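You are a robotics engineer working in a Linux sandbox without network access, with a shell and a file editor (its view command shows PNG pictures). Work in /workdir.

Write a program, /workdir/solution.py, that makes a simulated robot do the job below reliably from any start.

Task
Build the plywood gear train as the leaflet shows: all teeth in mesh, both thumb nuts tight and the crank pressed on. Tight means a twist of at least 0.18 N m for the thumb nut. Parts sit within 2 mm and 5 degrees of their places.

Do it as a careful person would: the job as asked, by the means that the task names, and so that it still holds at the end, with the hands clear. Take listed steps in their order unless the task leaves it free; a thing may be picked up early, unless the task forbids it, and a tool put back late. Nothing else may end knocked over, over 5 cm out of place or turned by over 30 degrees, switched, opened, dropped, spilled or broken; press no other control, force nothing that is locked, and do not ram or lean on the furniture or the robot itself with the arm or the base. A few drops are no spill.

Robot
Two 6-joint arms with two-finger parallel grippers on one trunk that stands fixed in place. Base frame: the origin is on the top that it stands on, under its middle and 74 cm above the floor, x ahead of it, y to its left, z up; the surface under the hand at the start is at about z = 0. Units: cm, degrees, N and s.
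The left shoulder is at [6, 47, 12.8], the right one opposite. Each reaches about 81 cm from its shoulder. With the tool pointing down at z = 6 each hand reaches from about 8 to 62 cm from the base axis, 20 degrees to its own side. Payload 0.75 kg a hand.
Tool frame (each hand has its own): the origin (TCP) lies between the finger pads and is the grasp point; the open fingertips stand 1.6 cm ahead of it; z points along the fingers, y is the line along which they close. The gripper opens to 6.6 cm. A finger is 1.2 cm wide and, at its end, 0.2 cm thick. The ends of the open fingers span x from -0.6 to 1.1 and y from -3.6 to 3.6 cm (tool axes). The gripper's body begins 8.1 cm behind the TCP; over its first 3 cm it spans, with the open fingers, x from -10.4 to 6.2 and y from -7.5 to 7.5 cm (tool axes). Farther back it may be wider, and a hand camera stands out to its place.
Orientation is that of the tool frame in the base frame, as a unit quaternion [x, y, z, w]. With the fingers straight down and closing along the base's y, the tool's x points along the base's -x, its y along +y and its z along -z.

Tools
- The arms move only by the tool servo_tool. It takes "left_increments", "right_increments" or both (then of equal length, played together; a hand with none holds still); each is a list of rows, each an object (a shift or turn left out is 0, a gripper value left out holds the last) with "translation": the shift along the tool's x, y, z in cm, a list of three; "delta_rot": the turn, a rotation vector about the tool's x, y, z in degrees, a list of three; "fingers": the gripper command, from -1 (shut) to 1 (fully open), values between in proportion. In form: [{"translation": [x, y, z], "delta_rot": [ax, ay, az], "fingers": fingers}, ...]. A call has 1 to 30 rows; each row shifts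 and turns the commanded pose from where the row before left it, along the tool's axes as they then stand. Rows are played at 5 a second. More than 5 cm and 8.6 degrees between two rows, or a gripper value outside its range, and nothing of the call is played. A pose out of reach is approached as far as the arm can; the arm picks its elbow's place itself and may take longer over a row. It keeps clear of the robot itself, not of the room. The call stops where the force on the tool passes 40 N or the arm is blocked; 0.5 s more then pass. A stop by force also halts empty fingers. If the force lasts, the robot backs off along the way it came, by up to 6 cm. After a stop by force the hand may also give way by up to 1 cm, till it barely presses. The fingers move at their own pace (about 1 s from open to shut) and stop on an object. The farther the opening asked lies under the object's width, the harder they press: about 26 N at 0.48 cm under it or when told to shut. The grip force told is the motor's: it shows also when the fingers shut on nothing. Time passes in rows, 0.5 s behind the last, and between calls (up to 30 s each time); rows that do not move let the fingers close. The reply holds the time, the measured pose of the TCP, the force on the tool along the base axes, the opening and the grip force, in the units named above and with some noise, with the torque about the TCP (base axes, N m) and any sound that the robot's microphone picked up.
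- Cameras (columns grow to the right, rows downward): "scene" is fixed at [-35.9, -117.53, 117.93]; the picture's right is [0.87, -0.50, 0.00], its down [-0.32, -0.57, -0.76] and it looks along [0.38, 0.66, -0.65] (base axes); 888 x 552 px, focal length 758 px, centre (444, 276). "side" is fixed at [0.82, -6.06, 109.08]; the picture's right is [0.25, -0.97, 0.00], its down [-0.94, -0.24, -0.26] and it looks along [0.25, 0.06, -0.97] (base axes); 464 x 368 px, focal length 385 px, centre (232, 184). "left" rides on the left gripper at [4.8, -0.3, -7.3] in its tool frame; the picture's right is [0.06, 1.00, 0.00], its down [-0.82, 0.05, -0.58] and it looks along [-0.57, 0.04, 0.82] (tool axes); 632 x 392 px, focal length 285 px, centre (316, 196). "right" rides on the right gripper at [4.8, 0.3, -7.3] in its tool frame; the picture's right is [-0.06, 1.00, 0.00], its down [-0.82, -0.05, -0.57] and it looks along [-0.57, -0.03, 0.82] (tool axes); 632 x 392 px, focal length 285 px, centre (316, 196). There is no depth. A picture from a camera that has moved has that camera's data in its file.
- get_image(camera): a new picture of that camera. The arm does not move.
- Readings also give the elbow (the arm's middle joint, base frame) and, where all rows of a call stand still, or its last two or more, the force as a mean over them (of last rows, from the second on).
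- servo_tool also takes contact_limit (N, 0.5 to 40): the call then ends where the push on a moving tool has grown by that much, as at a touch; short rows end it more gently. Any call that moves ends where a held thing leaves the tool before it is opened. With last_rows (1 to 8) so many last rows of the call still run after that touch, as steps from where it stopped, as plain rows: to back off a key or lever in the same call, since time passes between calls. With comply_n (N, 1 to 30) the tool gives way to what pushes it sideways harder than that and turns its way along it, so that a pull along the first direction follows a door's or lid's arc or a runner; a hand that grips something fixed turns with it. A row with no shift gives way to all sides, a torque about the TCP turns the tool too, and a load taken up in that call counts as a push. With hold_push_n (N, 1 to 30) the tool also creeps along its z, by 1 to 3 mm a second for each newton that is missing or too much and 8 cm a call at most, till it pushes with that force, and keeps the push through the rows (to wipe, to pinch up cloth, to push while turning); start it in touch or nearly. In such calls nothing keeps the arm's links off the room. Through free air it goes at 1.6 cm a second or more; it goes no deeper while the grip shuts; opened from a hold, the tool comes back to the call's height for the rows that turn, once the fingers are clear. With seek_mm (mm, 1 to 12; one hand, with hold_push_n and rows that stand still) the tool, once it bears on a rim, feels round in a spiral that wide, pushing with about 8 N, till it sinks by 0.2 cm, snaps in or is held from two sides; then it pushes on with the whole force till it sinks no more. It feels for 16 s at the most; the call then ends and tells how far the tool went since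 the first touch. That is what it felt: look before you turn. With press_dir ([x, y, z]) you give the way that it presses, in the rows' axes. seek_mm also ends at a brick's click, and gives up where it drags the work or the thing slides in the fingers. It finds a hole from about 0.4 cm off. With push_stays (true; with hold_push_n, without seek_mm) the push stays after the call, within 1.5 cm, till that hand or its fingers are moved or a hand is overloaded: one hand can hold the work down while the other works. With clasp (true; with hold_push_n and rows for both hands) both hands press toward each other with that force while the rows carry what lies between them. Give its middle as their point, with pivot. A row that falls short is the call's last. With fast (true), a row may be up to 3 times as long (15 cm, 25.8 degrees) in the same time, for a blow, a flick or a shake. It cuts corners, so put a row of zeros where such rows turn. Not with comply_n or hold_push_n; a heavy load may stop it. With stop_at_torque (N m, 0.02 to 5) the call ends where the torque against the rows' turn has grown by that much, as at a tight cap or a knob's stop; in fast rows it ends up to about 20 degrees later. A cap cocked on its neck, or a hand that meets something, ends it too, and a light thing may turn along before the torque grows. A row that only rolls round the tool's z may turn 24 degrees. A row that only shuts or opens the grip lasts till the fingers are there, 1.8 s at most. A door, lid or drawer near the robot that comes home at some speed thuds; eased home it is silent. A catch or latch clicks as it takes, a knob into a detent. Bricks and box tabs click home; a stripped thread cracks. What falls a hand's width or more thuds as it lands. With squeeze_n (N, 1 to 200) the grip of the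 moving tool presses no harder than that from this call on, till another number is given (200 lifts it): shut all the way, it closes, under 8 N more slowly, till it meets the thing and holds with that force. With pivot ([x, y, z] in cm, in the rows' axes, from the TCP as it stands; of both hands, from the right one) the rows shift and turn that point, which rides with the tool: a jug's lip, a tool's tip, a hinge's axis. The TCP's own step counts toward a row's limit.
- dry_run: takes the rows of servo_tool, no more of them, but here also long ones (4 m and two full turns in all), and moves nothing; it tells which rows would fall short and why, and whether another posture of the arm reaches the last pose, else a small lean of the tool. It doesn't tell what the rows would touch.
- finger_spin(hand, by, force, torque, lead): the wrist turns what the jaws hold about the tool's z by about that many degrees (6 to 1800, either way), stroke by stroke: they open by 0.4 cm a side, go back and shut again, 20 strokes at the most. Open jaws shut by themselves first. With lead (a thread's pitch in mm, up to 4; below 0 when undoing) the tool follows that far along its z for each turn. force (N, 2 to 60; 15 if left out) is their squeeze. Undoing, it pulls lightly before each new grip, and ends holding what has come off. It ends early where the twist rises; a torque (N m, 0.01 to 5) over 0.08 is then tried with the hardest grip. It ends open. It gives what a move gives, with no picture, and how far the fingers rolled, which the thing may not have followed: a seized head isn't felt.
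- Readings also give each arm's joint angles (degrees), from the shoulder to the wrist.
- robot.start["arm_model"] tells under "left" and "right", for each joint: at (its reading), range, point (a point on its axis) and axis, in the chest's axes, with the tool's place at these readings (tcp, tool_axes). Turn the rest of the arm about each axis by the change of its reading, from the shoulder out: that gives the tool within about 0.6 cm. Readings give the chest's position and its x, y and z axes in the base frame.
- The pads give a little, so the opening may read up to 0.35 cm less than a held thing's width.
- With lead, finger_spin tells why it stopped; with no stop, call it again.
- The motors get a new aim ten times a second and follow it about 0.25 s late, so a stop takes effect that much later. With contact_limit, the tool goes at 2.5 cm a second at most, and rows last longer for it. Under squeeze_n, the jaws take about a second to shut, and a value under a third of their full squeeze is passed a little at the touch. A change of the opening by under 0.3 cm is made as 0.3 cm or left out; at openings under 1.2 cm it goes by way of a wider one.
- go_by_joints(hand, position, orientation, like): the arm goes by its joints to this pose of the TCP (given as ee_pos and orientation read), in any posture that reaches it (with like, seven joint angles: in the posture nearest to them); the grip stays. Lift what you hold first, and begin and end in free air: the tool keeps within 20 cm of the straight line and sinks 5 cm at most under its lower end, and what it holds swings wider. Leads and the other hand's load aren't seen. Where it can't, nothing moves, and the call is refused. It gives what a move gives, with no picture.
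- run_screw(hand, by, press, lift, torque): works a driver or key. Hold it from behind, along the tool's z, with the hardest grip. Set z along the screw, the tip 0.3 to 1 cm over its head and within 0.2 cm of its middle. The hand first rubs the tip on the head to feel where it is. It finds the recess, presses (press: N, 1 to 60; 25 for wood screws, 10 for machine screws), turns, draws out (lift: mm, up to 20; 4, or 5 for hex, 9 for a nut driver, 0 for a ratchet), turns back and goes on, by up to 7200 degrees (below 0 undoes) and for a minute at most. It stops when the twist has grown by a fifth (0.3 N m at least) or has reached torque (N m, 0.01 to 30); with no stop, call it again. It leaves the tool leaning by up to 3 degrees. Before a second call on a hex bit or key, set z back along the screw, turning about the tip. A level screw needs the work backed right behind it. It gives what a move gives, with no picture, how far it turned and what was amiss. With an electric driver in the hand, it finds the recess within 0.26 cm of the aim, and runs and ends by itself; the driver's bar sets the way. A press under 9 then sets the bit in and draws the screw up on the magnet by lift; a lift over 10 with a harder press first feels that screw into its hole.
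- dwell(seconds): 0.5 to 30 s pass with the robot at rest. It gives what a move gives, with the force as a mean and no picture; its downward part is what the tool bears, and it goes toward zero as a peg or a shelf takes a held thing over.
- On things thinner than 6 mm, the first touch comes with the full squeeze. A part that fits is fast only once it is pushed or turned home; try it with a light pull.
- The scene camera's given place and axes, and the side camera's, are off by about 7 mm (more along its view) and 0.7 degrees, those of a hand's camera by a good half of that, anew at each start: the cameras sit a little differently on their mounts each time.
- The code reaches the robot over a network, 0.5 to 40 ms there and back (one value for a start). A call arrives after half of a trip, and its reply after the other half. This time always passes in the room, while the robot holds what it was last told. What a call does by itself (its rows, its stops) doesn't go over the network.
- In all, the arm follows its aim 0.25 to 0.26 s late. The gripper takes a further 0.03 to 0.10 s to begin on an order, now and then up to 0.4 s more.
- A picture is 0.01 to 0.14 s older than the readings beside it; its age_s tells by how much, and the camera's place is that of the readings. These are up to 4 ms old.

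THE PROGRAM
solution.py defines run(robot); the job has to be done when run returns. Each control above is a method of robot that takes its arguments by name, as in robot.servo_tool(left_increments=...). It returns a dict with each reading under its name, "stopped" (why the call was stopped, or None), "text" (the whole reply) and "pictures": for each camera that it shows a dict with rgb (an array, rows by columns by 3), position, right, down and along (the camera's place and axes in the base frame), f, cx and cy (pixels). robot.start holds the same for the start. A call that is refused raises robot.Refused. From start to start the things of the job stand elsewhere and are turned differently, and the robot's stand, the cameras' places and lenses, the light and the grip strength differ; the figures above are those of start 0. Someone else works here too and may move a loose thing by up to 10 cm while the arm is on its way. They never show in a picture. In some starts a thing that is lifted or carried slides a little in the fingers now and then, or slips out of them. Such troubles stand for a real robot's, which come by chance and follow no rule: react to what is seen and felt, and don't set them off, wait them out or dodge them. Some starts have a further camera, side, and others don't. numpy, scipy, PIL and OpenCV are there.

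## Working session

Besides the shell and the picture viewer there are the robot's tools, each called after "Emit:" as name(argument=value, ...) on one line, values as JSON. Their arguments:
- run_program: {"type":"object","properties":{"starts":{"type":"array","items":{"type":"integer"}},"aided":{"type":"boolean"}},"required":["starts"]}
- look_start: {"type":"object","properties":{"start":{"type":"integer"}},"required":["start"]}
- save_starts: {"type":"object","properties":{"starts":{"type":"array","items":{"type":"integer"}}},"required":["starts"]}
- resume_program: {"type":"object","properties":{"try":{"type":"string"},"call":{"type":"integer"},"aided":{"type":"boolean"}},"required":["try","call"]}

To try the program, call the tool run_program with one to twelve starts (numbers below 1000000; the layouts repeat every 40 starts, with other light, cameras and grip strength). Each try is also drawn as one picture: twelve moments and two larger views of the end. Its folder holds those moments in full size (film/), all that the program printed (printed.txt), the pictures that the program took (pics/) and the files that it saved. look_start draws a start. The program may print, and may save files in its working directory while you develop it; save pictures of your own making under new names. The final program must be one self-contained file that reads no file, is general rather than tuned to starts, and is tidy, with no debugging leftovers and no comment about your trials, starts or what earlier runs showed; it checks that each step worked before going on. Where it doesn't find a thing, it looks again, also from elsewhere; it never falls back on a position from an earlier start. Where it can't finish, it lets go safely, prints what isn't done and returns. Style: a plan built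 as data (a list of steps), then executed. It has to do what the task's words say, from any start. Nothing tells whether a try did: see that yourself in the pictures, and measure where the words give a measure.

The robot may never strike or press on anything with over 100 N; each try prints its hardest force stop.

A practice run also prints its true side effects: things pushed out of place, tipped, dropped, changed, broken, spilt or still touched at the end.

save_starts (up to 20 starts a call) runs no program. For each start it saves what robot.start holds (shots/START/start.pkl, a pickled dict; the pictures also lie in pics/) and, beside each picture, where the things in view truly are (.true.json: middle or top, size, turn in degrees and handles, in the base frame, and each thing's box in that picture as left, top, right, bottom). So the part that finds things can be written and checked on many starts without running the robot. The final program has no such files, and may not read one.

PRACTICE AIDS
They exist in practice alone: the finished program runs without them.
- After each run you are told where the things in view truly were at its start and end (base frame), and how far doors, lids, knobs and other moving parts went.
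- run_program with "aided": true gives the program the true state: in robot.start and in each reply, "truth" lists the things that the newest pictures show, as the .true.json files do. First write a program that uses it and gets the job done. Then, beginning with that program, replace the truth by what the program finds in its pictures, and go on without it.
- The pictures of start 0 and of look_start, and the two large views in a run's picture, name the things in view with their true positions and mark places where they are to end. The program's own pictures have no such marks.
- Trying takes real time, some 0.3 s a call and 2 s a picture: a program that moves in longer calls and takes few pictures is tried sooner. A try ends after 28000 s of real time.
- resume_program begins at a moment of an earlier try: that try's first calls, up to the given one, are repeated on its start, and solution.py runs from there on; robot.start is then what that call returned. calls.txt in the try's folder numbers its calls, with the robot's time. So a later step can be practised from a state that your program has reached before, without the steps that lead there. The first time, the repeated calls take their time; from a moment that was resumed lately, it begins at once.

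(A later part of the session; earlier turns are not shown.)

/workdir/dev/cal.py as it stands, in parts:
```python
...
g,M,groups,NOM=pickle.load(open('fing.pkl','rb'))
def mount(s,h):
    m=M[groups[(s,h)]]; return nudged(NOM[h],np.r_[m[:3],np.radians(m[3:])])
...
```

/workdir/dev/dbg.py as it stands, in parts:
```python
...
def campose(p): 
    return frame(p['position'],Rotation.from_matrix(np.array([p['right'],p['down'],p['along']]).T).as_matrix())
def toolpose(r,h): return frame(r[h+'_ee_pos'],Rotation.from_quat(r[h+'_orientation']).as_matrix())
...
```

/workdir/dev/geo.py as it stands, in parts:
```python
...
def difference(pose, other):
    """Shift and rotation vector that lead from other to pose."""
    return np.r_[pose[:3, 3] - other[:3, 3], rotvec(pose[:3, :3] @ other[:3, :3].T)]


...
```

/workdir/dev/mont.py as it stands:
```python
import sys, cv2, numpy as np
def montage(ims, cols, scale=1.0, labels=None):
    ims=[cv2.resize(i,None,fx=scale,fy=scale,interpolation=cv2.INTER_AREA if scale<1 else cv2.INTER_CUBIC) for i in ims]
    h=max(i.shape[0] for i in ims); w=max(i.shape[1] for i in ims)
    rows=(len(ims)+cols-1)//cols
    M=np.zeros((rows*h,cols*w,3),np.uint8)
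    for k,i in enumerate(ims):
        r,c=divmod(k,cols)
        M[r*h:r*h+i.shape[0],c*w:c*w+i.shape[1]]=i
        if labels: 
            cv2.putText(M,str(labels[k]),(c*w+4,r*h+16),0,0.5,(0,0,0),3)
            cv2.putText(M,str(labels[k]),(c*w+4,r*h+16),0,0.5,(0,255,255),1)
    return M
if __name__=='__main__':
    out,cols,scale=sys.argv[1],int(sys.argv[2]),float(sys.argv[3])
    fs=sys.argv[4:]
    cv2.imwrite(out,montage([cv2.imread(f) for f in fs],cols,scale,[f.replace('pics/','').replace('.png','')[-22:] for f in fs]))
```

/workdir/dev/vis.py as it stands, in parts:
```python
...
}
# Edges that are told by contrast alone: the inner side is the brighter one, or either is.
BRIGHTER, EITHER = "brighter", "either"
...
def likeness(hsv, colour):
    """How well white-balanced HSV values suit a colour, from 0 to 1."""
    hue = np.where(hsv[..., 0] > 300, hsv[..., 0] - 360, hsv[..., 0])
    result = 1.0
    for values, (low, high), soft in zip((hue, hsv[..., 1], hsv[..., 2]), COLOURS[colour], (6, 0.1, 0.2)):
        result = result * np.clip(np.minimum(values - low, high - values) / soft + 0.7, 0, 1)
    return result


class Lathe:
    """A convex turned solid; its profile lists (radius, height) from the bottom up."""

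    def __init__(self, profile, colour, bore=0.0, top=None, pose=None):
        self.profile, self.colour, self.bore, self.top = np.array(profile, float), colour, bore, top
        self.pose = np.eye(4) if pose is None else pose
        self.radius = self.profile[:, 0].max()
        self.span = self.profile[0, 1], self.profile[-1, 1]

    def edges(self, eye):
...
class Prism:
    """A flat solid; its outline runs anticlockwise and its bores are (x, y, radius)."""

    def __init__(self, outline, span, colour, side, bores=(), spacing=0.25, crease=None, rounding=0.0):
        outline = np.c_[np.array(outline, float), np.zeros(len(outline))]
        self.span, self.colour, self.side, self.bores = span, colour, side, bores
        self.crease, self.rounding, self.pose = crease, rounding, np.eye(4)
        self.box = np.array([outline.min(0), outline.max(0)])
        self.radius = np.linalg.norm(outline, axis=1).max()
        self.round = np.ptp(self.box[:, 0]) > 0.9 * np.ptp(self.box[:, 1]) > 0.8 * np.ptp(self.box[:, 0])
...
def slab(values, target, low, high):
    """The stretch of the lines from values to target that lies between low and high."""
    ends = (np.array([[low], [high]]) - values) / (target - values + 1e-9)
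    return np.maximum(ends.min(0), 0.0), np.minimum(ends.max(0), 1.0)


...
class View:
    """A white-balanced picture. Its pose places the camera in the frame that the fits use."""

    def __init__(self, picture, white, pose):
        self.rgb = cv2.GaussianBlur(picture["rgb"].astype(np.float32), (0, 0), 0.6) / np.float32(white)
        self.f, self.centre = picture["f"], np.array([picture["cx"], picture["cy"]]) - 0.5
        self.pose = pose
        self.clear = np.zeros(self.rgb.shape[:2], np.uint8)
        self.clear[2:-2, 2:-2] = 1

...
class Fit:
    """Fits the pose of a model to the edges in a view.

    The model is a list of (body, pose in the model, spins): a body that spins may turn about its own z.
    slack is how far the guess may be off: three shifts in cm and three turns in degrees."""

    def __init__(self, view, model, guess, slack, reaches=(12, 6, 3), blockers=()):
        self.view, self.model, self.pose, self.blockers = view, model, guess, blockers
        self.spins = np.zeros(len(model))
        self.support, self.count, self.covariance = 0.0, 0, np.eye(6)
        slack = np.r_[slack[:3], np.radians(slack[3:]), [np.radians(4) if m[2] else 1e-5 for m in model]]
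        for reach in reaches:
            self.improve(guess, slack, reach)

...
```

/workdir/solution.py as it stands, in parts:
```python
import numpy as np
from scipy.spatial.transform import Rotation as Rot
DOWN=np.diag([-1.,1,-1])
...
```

View /workdir/tmp/m.png

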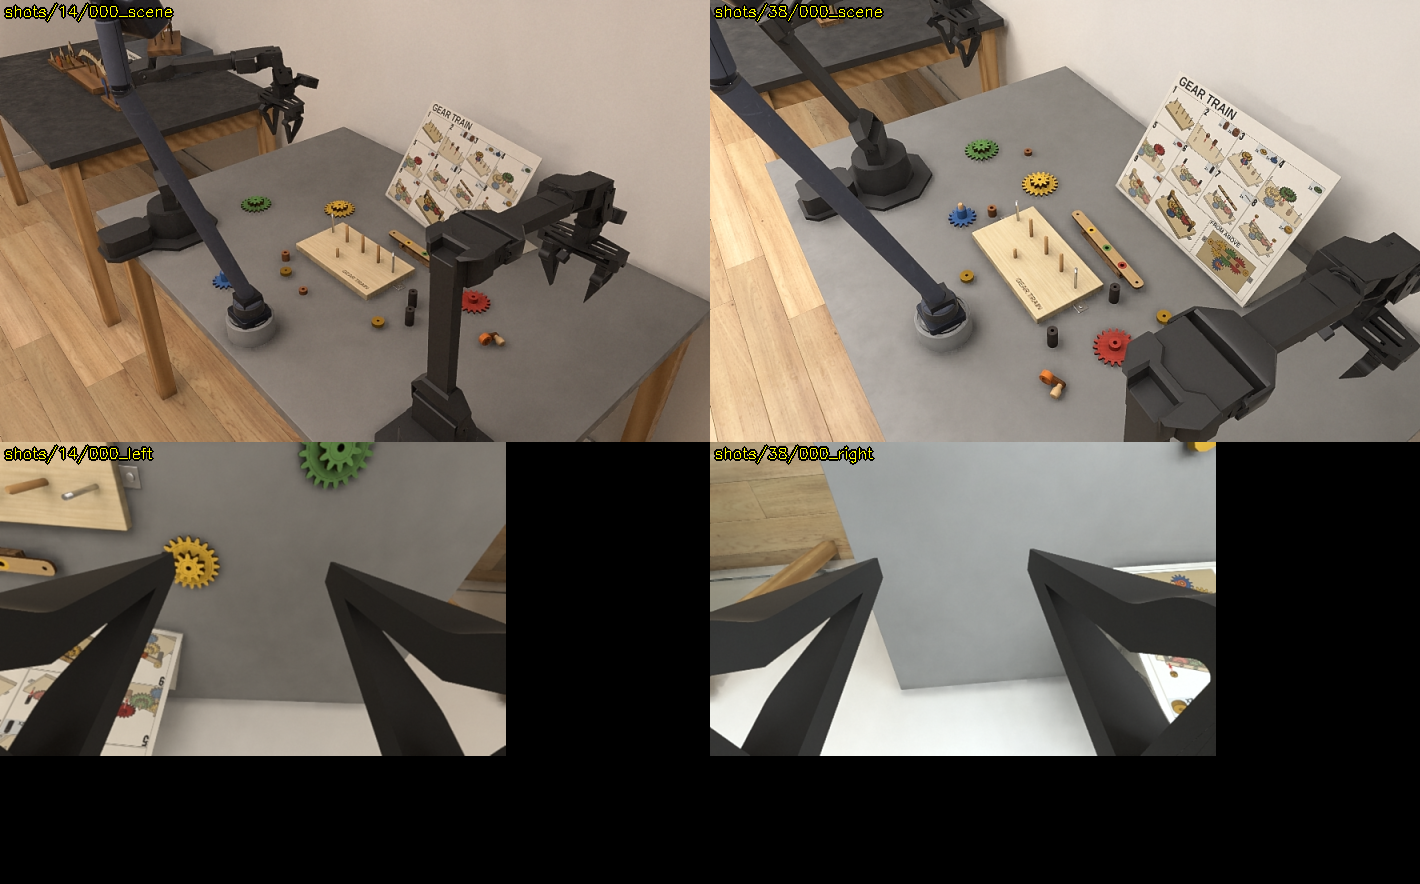

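```bash
cd /workdir/dev; cat > e2.py <<'E'
import pickle,numpy as np
from kin import *
from cal import NOM,campose,inv
np.set_printoptions(precision=2,suppress=True,linewidth=200)
D=pickle.load(open(f'/workdir/runs/006_start0/log.pkl','rb'))
last=None
for e in D['log'][:50]:
    r=e['reading']; h=e['hand']; o='left' if h=='right' else 'right'
    s=''
    if 'pic' in e:
        T=campose(e['pic'])@inv(NOM[h]); s=T[:3,3]-r[h+'_ee_pos']
    print(e['tag'],r['time_s'],h,np.array(r[h+'_ee_pos'])-e['cmd'][0],np.array(r[h+'_contact_force']),np.array(r[h+'_moment']),'idle',r[o+'_ee_pos'],r[o+'_contact_force'],s)
print(r['text'])
E
python e2.py
```

```text
 1.6 left [0.02 0.   0.11] [ 4.3 -4.5  3.8] [0.1  0.02 0.12] idle [32.28, -14.26, 24.09] [-1.2, -1.9, -1.2] 
 3.1 right [ 0.29  0.   -0.22] [4.2 6.4 1.2] [ 0.02 -0.06 -0.09] idle [24.89, 32.1, 21.99] [2.7, -5.1, 3.1] 
base 4.4 right [-0.06 -0.25 -0.02] [ -5.8 -12.1  -4.8] [0.08 0.03 0.15] idle [24.88, 32.11, 21.97] [4.8, -4.4, 3.5] [0.02 0.01 0.03]
base 5.7 right [-0.22  0.2   0.02] [2.8 6.2 2.7] [-0.08  0.05 -0.07] idle [24.87, 32.12, 21.96] [3.6, -4.0, 2.7] [ 0.02 -0.03  0.02]
base 7.1 right [-0.15  0.19 -0.  ] [-0.6  1.  -0.1] [ 0.05 -0.05 -0.11] idle [24.87, 32.13, 21.95] [2.5, -4.3, 1.6] [ 0.   -0.04  0.02]
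base 8.4 right [-0.17  0.2  -0.03] [2.3 7.  3.1] [-0.14  0.04 -0.09] idle [24.86, 32.14, 21.94] [3.4, -3.6, 2.7] [-0.01 -0.05  0.01]
base 9.7 right [-0.07  0.29 -0.54] [ 4.7 12.8  3. ] [-0.05  0.08 -0.11] idle [24.85, 32.14, 21.95] [2.6, -3.5, 1.8] [ 0.   -0.05 -0.  ]
base 11.3 right [-0.07  0.2  -0.47] [5.6 9.4 1.4] [-0.13 -0.04  0.14] idle [24.84, 32.15, 21.94] [1.5, -3.6, 2.3] [ 0.02 -0.04  0.02]
base 13.0 right [ 0.37  0.03 -0.59] [5.3 9.8 0.9] [0.   0.   0.09] idle [24.83, 32.16, 21.93] [2.5, -3.1, 1.4] [ 0.01 -0.05  0.01]
base 13.9 right [ 0.26  0.17 -0.49] [3.8 9.3 0.4] [-0.08  0.01  0.06] idle [24.83, 32.16, 21.93] [2.2, -3.1, 2.0] [ 0.02 -0.05  0.02]
base 15.5 right [ 0.29 -0.34 -0.28] [-0.8 -8.8 -1. ] [-0.04 -0.08  0.16] idle [24.83, 32.17, 21.92] [2.1, -3.1, 1.9] [-0.    0.01  0.  ]
base 17.0 right [-0.25 -0.13 -0.01] [ -3.7 -13.9  -3.5] [-0.01 -0.11  0.15] idle [24.82, 32.17, 21.92] [1.7, -2.6, 1.2] [-0.02  0.01 -0.02]
base 18.2 right [-0.11  0.01 -0.51] [ 5.7 12.1  1.1] [-0.09 -0.02 -0.03] idle [24.82, 32.18, 21.91] [1.5, -2.5, 1.8] [-0.02 -0.   -0.  ]
base 20.9 right [ 0.29 -0.16 -0.95] [2.6 6.2 1.1] [-0.08  0.04 -0.14] idle [24.81, 32.19, 21.91] [1.2, -2.5, 0.4] [0.   0.   0.01]
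base 21.9 right [-0.37  0.2   0.63] [0.4 1.1 3.3] [-0.08  0.03 -0.12] idle [24.81, 32.19, 21.91] [1.4, -2.5, 0.6] [ 0.03 -0.01  0.01]
 22.8 right [-0.28  0.29  0.63] [0.9 0.9 3.7] [-0.1   0.08  0.12] idle [24.83, 32.2, 21.9] [1.2, -1.6, 1.2] 
step 23.5 right [-0.11  0.15  0.4 ] [-1.4 -5.  -0.1] [ 0.03 -0.11  0.11] idle [24.83, 32.2, 21.9] [1.1, -1.7, 0.3] [-0.   -0.03 -0.03]
step 24.2 right [ 0.02 -0.09  0.18] [-4.3 -8.8 -1.8] [ 0.03 -0.1   0.14] idle [24.83, 32.2, 21.89] [1.5, -2.9, 0.0] 
step 24.9 right [ 0.19 -0.24  0.11] [-2.7 -7.3 -0.5] [ 0.07 -0.08  0.13] idle [24.83, 32.2, 21.89] [0.6, -2.8, 1.0] [ 0.   -0.01  0.01]
step 25.7 right [ 0.2  -0.31  0.11] [-3.2 -8.4 -1.7] [ 0.01 -0.08  0.  ] idle [24.83, 32.2, 21.89] [1.2, -2.2, 0.8] 
step 26.4 right [ 0.25 -0.36 -0.06] [ -3.7 -11.1  -1.8] [ 0.02 -0.13  0.15] idle [24.83, 32.21, 21.89] [1.9, -1.5, 0.7] [0.   0.   0.05]
step 27.1 right [-0.05 -0.24 -0.03] [ -5.  -10.4  -2.5] [ 0.09 -0.03 -0.11] idle [24.83, 32.21, 21.89] [1.8, -1.7, 0.6] 
step 27.9 right [-0.1  -0.02 -0.07] [-0.5 -1.5  1.2] [-0.04  0.15 -0.09] idle [24.83, 32.21, 21.89] [0.8, -1.7, 0.1] [ 0.02 -0.02  0.01]
step 28.6 right [-0.2   0.15 -0.16] [2.6 8.  1.9] [-0.1   0.12 -0.15] idle [24.82, 32.21, 21.89] [1.2, -2.5, 0.2] 
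step 29.3 right [-0.26  0.28 -0.31] [3.  7.5 0.8] [-0.08  0.11 -0.15] idle [24.82, 32.21, 21.89] [0.4, -1.4, 0.4] [ 0.   -0.04  0.03]
step 30.0 right [-0.23  0.26 -0.52] [ 4.6 10.   1.2] [-0.07  0.12 -0.11] idle [24.82, 32.21, 21.89] [0.4, -0.7, -0.6] 
step 30.7 right [-0.17  0.2  -0.66] [ 2.8  9.2 -0.3] [-0.05  0.1  -0.17] idle [24.82, 32.22, 21.89] [1.7, -1.8, 0.3] [-0.   -0.03  0.02]
step 31.4 right [-0.09  0.2  -0.76] [ 5.8 13.3  0.3] [-0.03  0.13 -0.15] idle [24.82, 32.22, 21.89] [-0.1, -1.3, 0.5] 
step 32.2 right [-0.15  0.26 -0.77] [ 5.8 11.7  0.5] [-0.05  0.1  -0.09] idle [24.82, 32.22, 21.89] [0.6, -2.3, 0.5] [ 0.   -0.03 -0.02]
step 32.9 right [-0.17  0.27 -0.78] [ 6.4 11.8  0.5] [-0.05  0.13 -0.15] idle [24.82, 32.22, 21.89] [1.4, -1.7, 0.8] 
step 33.6 right [-0.27  0.35 -0.79] [ 5.3 11.7  0. ] [-0.04  0.11 -0.12] idle [24.82, 32.22, 21.89] [1.5, -2.1, 0.4] [ 0.01 -0.03  0.02]
step 34.4 right [ 0.05  0.14 -0.7 ] [ 5.9 10.2  0.3] [-0.09  0.15  0.08] idle [24.82, 32.22, 21.89] [1.1, -0.9, 0.1] 
step 35.1 right [ 0.11 -0.16 -0.64] [ 2.   0.9 -1.9] [ 0.03 -0.1   0.07] idle [24.82, 32.22, 21.89] [1.5, -1.5, 0.3] [-0.01 -0.03 -0.02]
step 35.8 right [ 0.21 -0.28 -0.59] [-0.8 -2.7 -1.7] [ 0.04 -0.11  0.13] idle [24.82, 32.23, 21.89] [0.3, -1.4, 0.4] 
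step 36.5 right [ 0.34 -0.42 -0.3 ] [-1.7 -8.4 -3.8] [ 0.05 -0.1   0.07] idle [24.82, 32.23, 21.89] [1.0, -1.7, 0.6] [-0.   -0.03 -0.03]
step 37.2 right [ 0.23 -0.37 -0.12] [-3.7 -7.8 -2.9] [ 0.01 -0.12  0.13] idle [24.82, 32.23, 21.89] [0.9, -2.2, -0.3] 
step 38.0 right [ 0.22 -0.39 -0.05] [-1.5 -5.6 -1.8] [-0.08 -0.08  0.16] idle [24.82, 32.23, 21.89] [0.2, -0.5, 0.2] [ 0.02 -0.02 -0.  ]
step 38.7 right [ 0.17 -0.32 -0.01] [ -4.1 -11.1  -2.1] [ 0.03 -0.11  0.14] idle [24.82, 32.23, 21.89] [0.1, -1.6, 0.5] 
step 39.4 right [ 0.12 -0.33 -0.06] [ -4. -11.  -2.] [ 0.04 -0.13  0.11] idle [24.82, 32.23, 21.89] [-0.2, -1.0, -0.1] [-0.   -0.01  0.06]
step 42.6 right [ 0.1  -0.25 -0.01] [-3.4 -8.6 -2.2] [ 0.03 -0.09  0.11] idle [24.82, 32.23, 21.89] [0.3, -1.6, 0.4] 
 43.6 right [-0.13  0.01  0.03] [-6.7 -9.9 -3.9] [-0.02 -0.06 -0.1 ] idle [24.82, 32.24, 21.89] [0.3, -2.0, -0.1] 
fingers 44.5 right [-0.14  0.03  0.04] [-4.  -6.6 -2.1] [-0.04  0.1  -0.04] idle [24.82, 32.24, 21.89] [1.0, -0.8, 0.5] [ 0.01 -0.04 -0.01]
fingers 45.4 right [-0.11  0.06  0.04] [-2.9 -3.3 -0.2] [-0.02  0.09 -0.02] idle [24.82, 32.24, 21.9] [0.3, -1.4, 0.8] [ 0.   -0.04 -0.01]
fingers 46.3 right [-0.09  0.06  0.02] [-2.3 -3.8 -0.1] [-0.1   0.06 -0.02] idle [24.82, 32.24, 21.9] [1.4, -1.5, -0.2] [-0.01 -0.01  0.01]
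fingers 47.3 right [-0.13 -0.02  0.03] [-5.5 -9.4 -2.4] [ 0.11  0.03 -0.06] idle [24.82, 32.24, 21.9] [0.7, -1.7, 0.4] [-0.   -0.02 -0.  ]
fingers 49.6 right [-0.16 -0.07  0.04] [-1.  -1.5 -1.3] [0.01 0.02 0.04] idle [24.82, 32.24, 21.9] [1.2, -0.4, -0.1] [-0.    0.02  0.02]
 51.6 right [-0.13  0.59  0.11] [4.4 5.2 2.9] [-0.02 -0.12 -0.11] idle [24.82, 32.24, 21.9] [1.2, -1.0, -0.2] 
 52.9 left [-0.24  0.55 -0.07] [-4.5  7.8 -4.2] [-0.12  0.02 -0.11] idle [24.78, -31.5, 22.11] [4.7, 5.0, 2.6] 
base 54.2 left [0.02 0.1  0.07] [-4.6 13.1 -4.5] [-0.07  0.02 -0.13] idle [24.77, -31.51, 22.1] [2.9, 6.0, 2.4] [-0.02 -0.03 -0.  ]
base 55.5 left [-0.26 -0.27 -0.41] [  5.5 -11.6   2.9] [0.07 0.05 0.07] idle [24.77, -31.53, 22.09] [4.1, 4.6, 2.6] [-0.03 -0.04  0.02]
time_s: 55.5
left_ee_pos: [27.22, 3.03, 17.17]
left_orientation: [0.256, 0.967, 0.005, 0.001]
left_contact_force: [5.5, -11.6, 2.9]
left_moment: [0.07, 0.05, 0.07]
left_width: 6.59
left_grip_force: 0.0
left_joint angles: [64.4, 27.1, 0.0, 62.2, -0.4, 91.2, 34.7]
left_elbow: [14.21, 29.9, 36.82]
right_ee_pos: [24.77, -31.53, 22.09]
right_orientation: [-0.261, 0.965, 0.003, 0.003]
right_contact_force: [4.1, 4.6, 2.6]
right_moment: [0.03, -0.11, -0.13]
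right_width: 6.59
right_grip_force: 0.1
right_joint angles: [39.4, -22.2, 0.0, 113.7, 0.2, 88.1, 9.0]
right_elbow: [1.49, -50.7, 42.79]
left joints allow a turn about the tool's z of: [210.0, -140.0]
chest position: [-0.0, -0.0, 12.8]
chest axes: [[1.0, 0.0, 0.0], [0.0, 1.0, 0.0], [0.0, 0.0, 1.0]]
```

```bash
cd /workdir/dev; python - <<'E'
from cal import *
print(np.round(g,3)); print(NOM)
N={h:[] for h in NOM}
for s in range(40):
    st=pickle.load(open(f'/workdir/shots/{s}/start.pkl','rb'))
    for h in N: N[h].append(np.r_[difference(inv(toolpose(st,h))@campose(st['pictures'][h]),NOM[h])*[1,1,1,57,57,57],st['pictures'][h]['f'],st[h+'_ee_pos']])
for h in N: print(np.std(N[h],0),np.min(N[h],0),np.max(N[h],0))
print(M.std(0),M.mean(0))
E
cd ..; ls runs/005_start0/pics | head -5; cat runs/005_start0/pics/046_right.json; head -5 runs/005_start0/calls.txt; python - <<'E'
import cv2,sys
sys.path.insert(0,'/workdir/dev')
from mont import montage
ims=[cv2.imread(f'/workdir/runs/005_start0/pics/{n}.png') for n in ('046_right','044_right','032_right','060_left')]
cv2.imwrite('/workdir/tmp/m.png',montage(ims,2,1.4))
E
```

```text
[ 0.77  0.22  1.62 -0.2  -0.01 -1.86  0.45  1.52  1.73 -0.  ]
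{'left': array([[ 0.06, -0.82, -0.57,  4.77],
       [ 1.  ,  0.05,  0.03, -0.28],
       [ 0.  , -0.57,  0.82, -7.3 ],
       [ 0.  ,  0.  ,  0.  ,  1.  ]]), 'right': array([[-0.06, -0.82, -0.57,  4.77],
       [ 1.  , -0.05, -0.03,  0.28],
       [-0.  , -0.57,  0.82, -7.27],
       [ 0.  ,  0.  ,  0.  ,  1.  ]])}
[ 0.06  0.05  0.06  0.06  0.06  0.05  0.    3.   10.76  2.54] [ -0.26  -0.1   -0.03  -0.15  -0.14  -0.12 284.8   25.28   0.73  23.56] [  0.09   0.09   0.36   0.13   0.12   0.08 284.8   39.59  46.95  33.91]
[ 0.04  0.03  0.05  0.05  0.05  0.07  0.    2.59 10.72  2.48] [ -0.19  -0.05  -0.03  -0.09  -0.11  -0.18 284.8   27.96 -47.    20.17] [  0.08   0.07   0.27   0.14   0.11   0.13 284.8   39.49  -0.85  31.61]
[0.32 0.23 0.39 0.13 0.06 0.16] [ 0.   -0.   -0.   -0.03 -0.    0.01]
000_left.json
000_left.png
000_right.json
000_right.png
000_scene.json
{"position": [29.73, -18.16, 16.06], "right": [-0.6655, 0.7461, 0.021], "down": [0.4337, 0.3636, 0.8245], "along": [0.6076, 0.5578, -0.5655], "f": 284.8, "cx": 316.0, "cy": 196.0, "age_s": 0.105}1 1.8 s servo_tool
2 3.1 s servo_tool
3 5.0 s servo_tool
4 5.0 s get_image
5 6.0 s servo_tool
```

View /workdir/tmp/m.png

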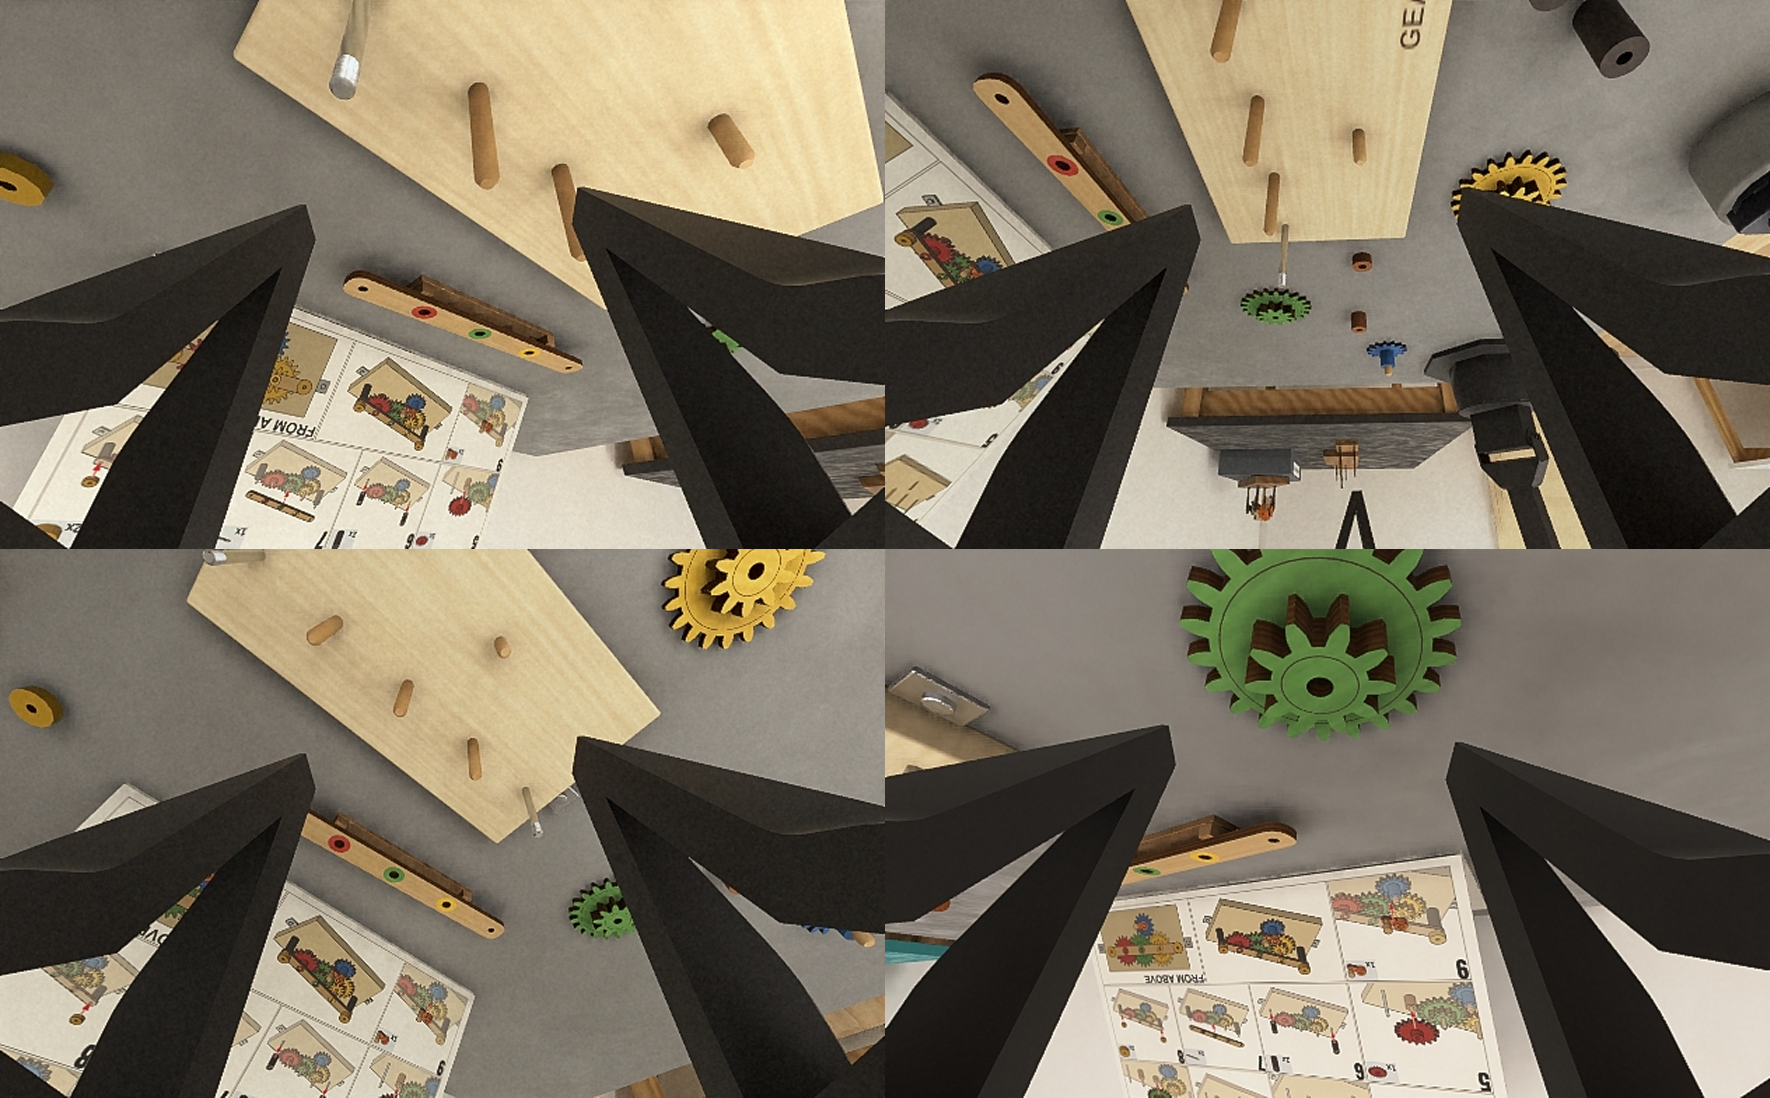

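```bash
mkdir -p /workdir/src; cd /workdir/src
cat > p0_geometry.py <<'E'
"""Builds the plywood gear train as its leaflet shows. Units: cm, degrees, N.

The hand cameras find the plate and the parts by fitting their outlines. The same fits tell how far each
hand truly lies from its reading. Each step of PLAN takes one part, puts it on its peg and is checked by eye.
"""
import copy
from dataclasses import dataclass

import cv2
import numpy as np
from scipy.spatial.transform import Rotation

cv2.setNumThreads(1)


class Trouble(Exception):
    """Something did not work as it should have."""


# ---------------------------------------------------------------- geometry

X, Y, Z = np.eye(3)
DOWN = np.diag([-1.0, 1.0, -1.0])


def rot(vector):
    """Rotation matrix of a rotation vector in radians."""
    return cv2.Rodrigues(np.asarray(vector, float))[0]


def rotvec(matrix):
    """Rotation vector of a rotation matrix, in radians."""
    return Rotation.from_matrix(matrix).as_rotvec()


def turn(axis, degrees):
    return rot(np.asarray(axis) * np.radians(degrees))


def frame(place=(0, 0, 0), axes=None):
    pose = np.eye(4)
    pose[:3, 3] = place
    if axes is not None:
        pose[:3, :3] = axes
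    return pose


def spun(pose, degrees):
    return pose @ frame(axes=turn(Z, degrees))


def shifted(pose, shift):
    return frame(pose[:3, 3] + shift, pose[:3, :3])


def inv(pose):
    return frame(-pose[:3, :3].T @ pose[:3, 3], pose[:3, :3].T)


def carry(pose, points):
    return np.asarray(points, float) @ pose[:3, :3].T + pose[:3, 3]


def length(vector):
    return float(np.linalg.norm(vector))


def unit(vectors):
    vectors = np.asarray(vectors, float)
    return vectors / (np.linalg.norm(vectors, axis=-1, keepdims=True) + 1e-12)


def cross(a, b):
    return a[..., [1, 2, 0]] * b[..., [2, 0, 1]] - a[..., [2, 0, 1]] * b[..., [1, 2, 0]]


def wrap(angle, period=360.0):
    return (angle + period / 2) % period - period / 2


def heading(vector):
    return np.degrees(np.arctan2(vector[1], vector[0]))


def angle_between(a, b):
    return np.degrees(np.arccos(np.clip(a @ b, -1, 1)))


def radial(angles):
    return np.stack([np.cos(angles), np.sin(angles), np.zeros_like(angles)], -1)


def difference(pose, other):
    """Shift and rotation vector that lead from other to pose."""
    return np.r_[pose[:3, 3] - other[:3, 3], rotvec(pose[:3, :3] @ other[:3, :3].T)]


def nudged(pose, step):
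    return frame(pose[:3, 3] + step[:3], rot(step[3:6]) @ pose[:3, :3])


def apart(pose, other):
    """Distance and angle between two poses."""
    step = difference(pose, other)
    return length(step[:3]), np.degrees(length(step[3:]))


def attitude(yaw, tilt=0.0):
    """Axes of a tool that points down; with tilt its fingers point forward, away from its camera."""
    return turn(Z, yaw) @ turn(Y, -tilt) @ DOWN
E
cat > p1_vision.py <<'E'
from p0_geometry import *

# ---------------------------------------------------------------- solids

# Ranges of hue (degrees), saturation and value, with the table top as white and value 1.
COLOURS = {
    "plate": ((36, 75), (0.11, 0.36), (0.65, 9)),
    "wood": ((28, 40), (0.36, 0.60), (0.55, 9)),
    "bridge": ((30, 46), (0.28, 0.52), (0.95, 9)),
    "burnt": ((15, 38), (0.42, 1.1), (0.08, 0.80)),
    "brown": ((15, 30), (0.48, 0.72), (0.30, 1.6)),
    "orange": ((17, 31), (0.68, 1.1), (0.45, 9)),
    "yellow": ((38, 58), (0.52, 1.1), (0.40, 9)),
    "green": ((75, 135), (0.28, 1.1), (0.25, 9)),
    "blue": ((195, 235), (0.35, 1.1), (0.25, 9)),
    "red": ((-12, 12), (0.45, 1.1), (0.35, 9)),
    "black": ((-999, 999), (-1, 0.40), (-1, 0.52)),
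    "paper": ((-999, 999), (-1, 0.12), (1.3, 9)),
}
# Edges that are told by contrast alone: the inner side is the brighter one, or either is.
BRIGHTER, EITHER = "brighter", "either"
EDGE_TYPES = list(COLOURS) + [BRIGHTER, EITHER]


def likeness(hsv, colour):
    """How well white-balanced HSV values suit a colour, from 0 to 1."""
    hue = np.where(hsv[..., 0] > 300, hsv[..., 0] - 360, hsv[..., 0])
    result = 1.0
    for values, (low, high), soft in zip((hue, hsv[..., 1], hsv[..., 2]), COLOURS[colour], (6, 0.1, 0.2)):
        result = result * np.clip(np.minimum(values - low, high - values) / soft + 0.7, 0, 1)
    return result


def slab(values, target, low, high):
    """The stretch of the lines from values to target that lies between low and high."""
    ends = (np.array([[low], [high]]) - values) / (target - values + 1e-9)
    return np.maximum(ends.min(0), 0.0), np.minimum(ends.max(0), 1.0)


def bore_edge(middle, radius):
    out = radial(np.linspace(0, 2 * np.pi, 28, endpoint=False))
    return middle + radius * out, cross(Z, out), -out, BRIGHTER


class Solid:
    """A piece of a body. For hiding and touching it counts as an upright cylinder, or as its box if it has one.

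    Its method edges(eye) yields points, tangents, outward directions and the type of each edge seen from eye."""

    pose, box, radius, span = np.eye(4), None, 0.0, (0.0, 0.0)

    def hides(self, points, eye, margin):
        start, stop = slab(points[:, 2], eye[2], self.span[0] + 0.03, self.span[1] - 0.03)
        if self.box is None:
            ray = (eye - points)[:, :2]
            nearest = np.clip(-np.sum(points[:, :2] * ray, 1) / (np.sum(ray * ray, 1) + 1e-9), start, stop)
            gap = np.linalg.norm(points[:, :2] + nearest[:, None] * ray, axis=1)
            return (start < stop) & (gap < self.radius + margin)
        for k in (0, 1):
            first, last = slab(points[:, k], eye[k], self.box[0, k] - margin, self.box[1, k] + margin)
            start, stop = np.maximum(start, first), np.minimum(stop, last)
        return start < stop

    def room(self, points):
        """How clear of the solid the points are. A hand keeps its height well, so room above counts fourfold."""
        if self.box is None:
            beside = np.hypot(points[:, 0], points[:, 1]) - self.radius
        else:
            beside = np.maximum(self.box[0] - points[:, :2], points[:, :2] - self.box[1]).max(1)
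        return np.maximum(beside, np.maximum(4 * (points[:, 2] - self.span[1]), self.span[0] - points[:, 2]))


class Lathe(Solid):
    """A convex turned solid; its profile lists (radius, height) from the bottom up."""

    def __init__(self, profile, colour, at=(0, 0), bore=0.0, top=None):
        self.profile, self.colour, self.bore, self.top = np.array(profile, float), colour, bore, top
        self.pose = frame((*at, 0))
        self.radius = self.profile[:, 0].max()
        self.span = self.profile[0, 1], self.profile[-1, 1]

    def edges(self, eye):
        rise = np.diff(self.profile, axis=0)
        normals = np.vstack([[0, -1], unit(np.c_[rise[:, 1], -rise[:, 0]]), [0, 1]])
        for i, (radius, height) in enumerate(self.profile):
            out = radial(np.linspace(0, 2 * np.pi, int(16 + 24 * radius), endpoint=False))
            points, along = radius * out + height * Z, cross(Z, out)
            below, above = (n[0] * out + n[1] * Z for n in normals[i:i + 2])
            sees_below, sees_above = (np.sum(n * (eye - points), 1) > 0 for n in (below, above))
            rim = sees_below != sees_above
            yield points[rim], along[rim], (below + above)[rim], self.colour
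            if self.top and i == len(rise):
                crease = sees_below & sees_above
                yield points[crease], along[crease], out[crease], self.top
        distance, bearing = np.hypot(*eye[:2]) + 1e-9, np.arctan2(eye[1], eye[0])
        for (radius, height), (wider, higher), (n_out, n_up) in zip(self.profile, rise, normals[1:]):
            cosine = (radius - n_up * (eye[2] - height) / n_out) / distance
            if abs(cosine) < 1:
                count = max(1, int(higher / 0.16))
                share = ((np.arange(count) + 0.5) / count)[:, None]
                for out in radial(bearing + np.arccos(cosine) * np.array([-1, 1])):
                    along = np.tile(wider * out + higher * Z, (count, 1))
                    yield radius * out + height * Z + share * along, along, np.tile(out, (count, 1)), self.colour
        if self.bore and not self.span[0] < eye[2] < self.span[1]:
            yield bore_edge((0, 0, self.span[int(eye[2] > self.span[1])]), self.bore)


class Prism(Solid):
    """A flat solid; its outline runs anticlockwise and its bores are (x, y, radius)."""

    def __init__(self, outline, span, colour, side, bores=(), spacing=0.3, crease=None, rounding=0.0):
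        outline = np.c_[np.array(outline, float), np.zeros(len(outline))]
        self.span, self.colour, self.side, self.bores = span, colour, side, bores
        self.crease, self.rounding = crease, rounding
        self.radius = np.linalg.norm(outline, axis=1).max()
        if not 0.9 < np.ptp(outline[:, 0]) / np.ptp(outline[:, 1]) < 1.1:
            self.box = np.array([outline.min(0)[:2], outline.max(0)[:2]])
        points, along = [], []
        for a, b in zip(outline, np.roll(outline, -1, axis=0)):
            count = max(1, int(length(b - a) / spacing))
            points += [a + (b - a) * (k + 0.5) / count for k in range(count)]
            along += [unit(b - a)] * count
        self.points, self.along = np.array(points), np.array(along)
        self.out = cross(self.along, Z)

    def edges(self, eye):
        if self.span[0] < eye[2] < self.span[1]:
            return
        up = Z if eye[2] > self.span[1] else -Z
        near, far = self.span[::-1] if eye[2] > self.span[1] else self.span
        front = np.sum(self.out * (eye - self.points), 1) > 0
        for chosen, height, face, colour in ((~front, near, up, self.colour), (front, far, -up, self.side)):
            points, along, out = self.points[chosen] + height * Z, self.along[chosen], self.out[chosen]
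            if self.rounding:
                normal = unit(cross(along, eye - points))
                normal *= np.sign(np.sum(normal * (out + face), 1))[:, None]
                points = points + self.rounding * (normal - out - face)
            if colour:
                yield points, along, out + face, colour
        if self.crease:
            yield self.points[front] + near * Z, self.along[front], self.out[front], self.crease
        for x, y, radius in self.bores:
            yield bore_edge((x, y, near), radius)


class Lines(Solid):
    """Bare edges, each given as (start, end, outward direction, number of points)."""

    def __init__(self, lines, colour):
        self.lines, self.colour = lines, colour

    def edges(self, eye):
        for start, end, out, count in self.lines:
            points = np.linspace(start, end, count + 2)[1:-1]
            yield points, np.tile(end - start, (count, 1)), np.tile(out, (count, 1)), self.colour


def placed(body, pose):
    return [(solid, pose @ solid.pose) for solid in body]


def hidden(points, eye, solids, margin):
    """For each placed solid, which of the points it hides from the eye."""
    backs = [inv(pose) for _, pose in solids]
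    return np.array([solid.hides(carry(back, points), carry(back, eye), margin)
                     for (solid, _), back in zip(solids, backs)], bool).reshape(len(solids), len(points))


# ---------------------------------------------------------------- pictures

class View:
    """A white-balanced picture. Its pose places the camera in the frame that the fits use."""

    def __init__(self, picture, white, pose):
        self.rgb = cv2.GaussianBlur(picture["rgb"].astype(np.float32), (0, 0), 0.6) / np.float32(white)
        self.f, self.centre = picture["f"], np.array([picture["cx"], picture["cy"]]) - 0.5
        self.pose = pose
        self.clear = np.zeros(self.rgb.shape[:2], np.uint8)
        self.clear[2:-2, 2:-2] = 1

    @property
    def eye(self):
        return self.pose[:3, 3]

    def seen_from(self, pose):
        other = copy.copy(self)
        other.pose = pose
        return other

    def pixels(self, points):
        local = carry(inv(self.pose), points)
        return self.centre + self.f * local[..., :2] / np.maximum(local[..., 2:], 0.2)

    def on_level(self, pixel, height):
        ray = self.pose[:3, :3] @ np.r_[(pixel - self.centre) / self.f, 1]
        return self.eye + ray * (height - self.eye[2]) / min(ray[2], -0.05)

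    def cover(self, points):
        """Leaves out the part of the picture that the hull of the points takes up."""
        hull = cv2.convexHull(np.round(self.pixels(points)).astype(np.int32))
        cv2.fillConvexPoly(self.clear, hull, 0)
        cv2.polylines(self.clear, [hull], True, 0, 2)

    def shows(self, pixels):
        spots = np.clip(np.round(pixels).astype(int), 0, np.array(self.clear.shape[::-1]) - 1)
        return self.clear[spots[..., 1], spots[..., 0]] > 0

    def colours(self, pixels):
        pixels = np.float32(pixels)
        return cv2.remap(self.rgb, pixels[..., 0], pixels[..., 1], cv2.INTER_LINEAR, borderMode=cv2.BORDER_REPLICATE)

    def vote(self, points, colour):
        """For a grid of points: up to 0.6 where it has the colour, down to -0.4 where not, 0 where unseen."""
        pixels = self.pixels(points)
        return (likeness(cv2.cvtColor(self.colours(pixels), cv2.COLOR_RGB2HSV), colour) - 0.4) * self.shows(pixels)

    def blobs(self, colour):
        """Middle pixel and area of each patch of a colour."""
        mask = np.uint8(likeness(cv2.cvtColor(self.rgb, cv2.COLOR_RGB2HSV), colour) > 0.5)
        mask = cv2.morphologyEx(mask, cv2.MORPH_CLOSE, np.ones((3, 3), np.uint8)) & self.clear
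        mask = cv2.morphologyEx(mask, cv2.MORPH_OPEN, np.ones((2, 2), np.uint8))
        _, _, stats, middles = cv2.connectedComponentsWithStats(mask)
        return [(middle - 0.5, area) for middle, area in zip(middles[1:], stats[1:, 4]) if area > 12]

    def edge_strength(self, pixels, normals, types, reach):
        """Along each normal: how much each offset looks like an edge of its type, and where that edge is."""
        offsets = np.arange(-reach - 3, reach + 4)
        spots = pixels[:, None] + offsets[None, :, None] * normals[:, None]
        rgb = self.colours(spots)
        hsv, light = cv2.cvtColor(rgb, cv2.COLOR_RGB2HSV), rgb.mean(2)
        slope = np.linalg.norm(rgb[:, 2:] - rgb[:, :-2], axis=2)
        before, peak, after = slope[:, 1:-3], slope[:, 2:-2], slope[:, 3:-1]
        inner, outer = slice(1, -5), slice(5, -1)
        suits = np.ones_like(peak)
        for index in np.unique(types):
            rows, name = types == index, EDGE_TYPES[index]
            if name in COLOURS:
                like = likeness(hsv[rows], name)
                inside = np.maximum(like[:, inner], like[:, :-6])
                suits[rows] = inside * (1 - 0.75 * np.minimum(like[:, outer], like[:, 6:]))
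            elif name == BRIGHTER:
                suits[rows] = np.clip(4 * (light[rows, inner] / (light[rows, outer] + 0.02) - 1.03), 0, 1)
        contrast = peak / (light[:, 3:-3] + 0.25)
        clear = self.shows(spots)
        strength = suits * contrast / (contrast + 0.15) * (contrast > 0.04) * (clear[:, inner] & clear[:, outer])
        strength *= (peak >= before) & (peak > after) & (peak >= 0.8 * np.maximum(slope[:, :-4], slope[:, 4:]))
        shift = np.clip(0.5 * (after - before) / (2 * peak - before - after + 1e-6), -0.5, 0.5)
        return strength, offsets[3:-3] + shift

    def outline(self, solids, blockers):
        """The visible edge points of placed solids, their outward normals and types, and whose they are."""
        chunks = [np.zeros((0, 11))]
        for owner, (solid, pose) in enumerate(solids):
            for points, along, out, name in solid.edges(carry(inv(pose), self.eye)):
                tags = np.tile([EDGE_TYPES.index(name), owner], (len(points), 1))
                chunks.append(np.hstack([carry(pose, points), along @ pose[:3, :3].T, out @ pose[:3, :3].T, tags]))
        table = np.vstack(chunks)
        table = table[self.shows(self.pixels(table[:, :3]))]
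        starts = table[:, :3] + 0.12 * unit(self.eye - table[:, :3])
        others = table[:, 10] != np.arange(len(solids))[:, None]
        behind = np.vstack([hidden(starts, self.eye, solids, 0.05) & others, hidden(starts, self.eye, blockers, 0.15)])
        table = table[~behind.any(0)]
        normals = unit(cross(table[:, 3:6], table[:, :3] - self.eye))
        normals *= np.sign(np.sum(normals * table[:, 6:9], 1))[:, None]
        return table[:, :3], normals, table[:, 9].astype(int), table[:, 10].astype(int)


class Fit:
    """Fits the pose of a model to the edges in a view.

    The model is a list of (body, pose in the model, spins): a body that spins may turn about its own z.
    slack is how far the guess may be off: three shifts in cm and three turns in degrees.
    support is the share of the visible outline that lies on edges, count the number of its points that do."""

    def __init__(self, view, model, guess, slack, reaches=(12, 6, 3), blockers=()):
        self.view, self.model, self.pose, self.blockers = view, model, guess, blockers
        self.spins, self.covariance = np.zeros(len(model)), np.eye(6)
        slack = np.r_[slack[:3], np.radians([*slack[3:], *(4 if spins else 0.001 for _, _, spins in model)])]
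        for reach in reaches:
            self.improve(guess, slack, reach)

    def improve(self, guess, slack, reach):
        view = self.view
        poses = [spun(self.pose @ pose, np.degrees(spin)) for (_, pose, _), spin in zip(self.model, self.spins)]
        solids = [item for (body, _, _), pose in zip(self.model, poses) for item in placed(body, pose)]
        points, normals, types, owners = view.outline(solids, self.blockers)
        self.support, self.count = 0.0, 0
        if len(points) < 8:
            return
        owners = np.array([k for k, (body, _, _) in enumerate(self.model) for _ in body])[owners]
        rows, across = np.arange(len(points)), (normals @ view.pose[:3, :3])[:, :2]
        scale = view.f / carry(inv(view.pose), points)[:, 2] / np.linalg.norm(across, axis=1)
        pixels, across = view.pixels(points), unit(across)
        strength, offsets = view.edge_strength(pixels, across, types, reach)
        jacobian, axes = np.zeros((len(points), len(slack))), np.array(poses)[owners]
        jacobian[:, :3], jacobian[:, 3:6] = normals, cross(points - self.pose[:3, 3], normals)
        jacobian[rows, 6 + owners] = np.sum(cross(axes[:, :3, 2], points - axes[:, :3, 3]) * normals, 1)
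        jacobian *= scale[:, None]
        drift, step = np.r_[difference(self.pose, guess), self.spins], np.zeros(len(slack))
        for width in np.geomspace(0.7 * reach, max(0.18 * reach, 0.6), 6):
            votes = strength * np.exp(-0.5 * ((offsets - (jacobian @ step)[:, None]) / width) ** 2)
            best = votes.argmax(1)
            weighted = jacobian.T * votes[rows, best] / max(width, 1.0) ** 2
            information = weighted @ jacobian + np.diag(slack ** -2.0)
            step = np.linalg.solve(information, weighted @ offsets[rows, best] - drift / slack ** 2)
        self.pose, self.spins = nudged(self.pose, step), self.spins + step[6:]
        self.covariance = np.linalg.inv(information)[:6, :6]
        hits = (strength[rows, best] > 0.12) & (np.abs(offsets[rows, best] - jacobian @ step) < 1.2)
        self.count, self.support = int(hits.sum()), float(hits.mean())
        self.debug = pixels + across * (jacobian @ step)[:, None], hits  # DEV


def fit_body(view, body, guess, slack, reaches=(12, 6, 3), blockers=()):
    return Fit(view, [(body, np.eye(4), False)], guess, slack, reaches, blockers)


def find_patch(views, colour, level, depth, width):
    """The level rectangle that best covers a colour and has none of it just before it, or None."""
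    along, across = np.meshgrid(np.arange(0, 66, 0.5), np.arange(-55, 55, 0.5), indexing="ij")
    grid = np.stack([along, across, np.full_like(along, level)], -1)
    rows, columns = int(2 * depth), int(2 * width)
    kernel = np.vstack([-np.ones((6, columns)), np.ones((rows, columns)), np.zeros((6, columns))])
    best, found = 0.15 * rows * columns, None
    for yaw in range(-21, 22, 3):
        points = grid @ turn(Z, yaw).T
        votes = np.float32(np.clip(sum(view.vote(points, colour) for view in views), -0.5, 1))
        scores = cv2.filter2D(votes, -1, kernel, borderType=cv2.BORDER_CONSTANT)
        if scores.max() > best:
            best, found = scores.max(), frame(points.reshape(-1, 3)[scores.argmax()], turn(Z, yaw))
    return found
E
cat > p2_kit.py <<'E'
from p1_vision import *

# ---------------------------------------------------------------- the kit

# The plate's frame lies on its top at the middle axle, x away from the robot. Pegs are (x, y, height of the tip).
PLATE_TOP = 1.8
AXLES = {"left axle": (0, 6.0, 5.1), "middle axle": (0, 0, 5.1), "right axle": (0, -5.6, 5.1),
         "front axle": (-5.889, 2.6, 2.6)}
STUDS = {"left stud": (0, 11.7, 5.7), "right stud": (0, -10.7, 5.7)}
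PEGS = {**AXLES, **STUDS, "shaft": (-5.889, 2.6, 4.3), "both studs": (0, 0.5, 5.7)}


def rod(radius, low, high, colour, **more):
    return Lathe([(radius, low), (radius, high)], colour, **more)


def block(x_range, y_range, z_range, colour=None, **more):
    (near, far), (right, left) = x_range, y_range
    return Prism([(near, right), (far, right), (far, left), (near, left)], z_range, colour, None, **more)


def half_round(x, y, radius, facing):
    return list((x, y) + radius * radial(np.radians(facing + np.linspace(-90, 90, 7)))[:, :2])


def wheel(teeth, span, colour, crease, **more):
    flank = [(0.2 * teeth - 0.47, 0.30), (0.2 * teeth, 0.285), (0.2 * teeth + 0.38, 0.10)]
    tooth = [(radius, -half, 0) for radius, half in flank] + [(radius, half, 0) for radius, half in flank[::-1]]
    outline = [(turn(Z, 360 * k / teeth) @ corner)[:2] for k in range(teeth) for corner in tooth]
    return Prism(outline, span, colour, "burnt", crease=crease, **more)


def double_gear(colour):
    return [wheel(20, (0, 0.6), colour, colour), wheel(10, (0.6, 1.8), BRIGHTER, colour, bores=[(0, 0, 0.415)])]


def tube(height, bore, colour):
    return [rod(1.0, 0, height, colour, bore=bore, top=BRIGHTER)]


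def bridge_body():
    corners = [(0.3 * x, 11.5 * y) + 0.9 * radial(np.radians(start + np.linspace(0, 90, 5)))[:, :2]
               for x, y, start in ((1, 1, 0), (-1, 1, 90), (-1, -1, 180), (1, -1, 270))]
    rings = {"yellow": 5.5, "green": -0.5, "red": -6.1}
    bores = [(0, 11.2, 0.32), (0, -11.2, 0.32)] + [(0, y, 0.42) for y in rings.values()]
    return [Prism(np.vstack(corners), (0, 0.6), "bridge", "burnt", bores=bores, crease="bridge"),
            *(rod(0.93, 0.6, 0.605, colour, at=(0, y)) for colour, y in rings.items())]


def crank_body():
    return [rod(1.2, 0, 1.2, "orange", bore=0.61),
            Prism([(0.9, 0.8), (0.9, -0.8), *half_round(2.7, 0, 0.8, 0)], (0, 0.6), "burnt", "burnt", spacing=0.15),
            rod(0.49, 0.6, 1.17, "wood", at=(2.7, 0)),
            Lathe([(0.49, 1.17), (0.8, 1.7), (0.8, 2.77), (0.6, 2.98)], "wood", at=(2.7, 0))]


PLATE = [block((-10.2, 5.19), (-13, 14), (-PLATE_TOP, 0), "plate", rounding=0.2),
         *(Lathe([(0.4, 0), (0.4, tip - 0.32), (0.2, tip)], "wood", at=(x, y)) for x, y, tip in AXLES.values()),
         *(rod(0.29, 0, tip, EITHER, at=(x, y)) for x, y, tip in STUDS.values())]
PLATE_TABS = [block((-4, -1), (-15.8, 16.8), (-PLATE_TOP, -1))]
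BRIDGE_REST = [block((-1.5, 1.5), span, (-1.4, top)) for span, top in
               (((-7.5, 7.5), -0.9), ((-7.5, -5.5), 0), ((5.5, 7.5), 0))]
LEAFLET = [block((0.45 * height, 20), (-22, 22), (0, height + 3)) for height in range(0, 27, 3)]
UPRIGHT = np.eye(4)


@dataclass(eq=False)
class Kind:
    """A kind of part. Its frame lies on its underside, in its bore."""
    name: str
    body: list
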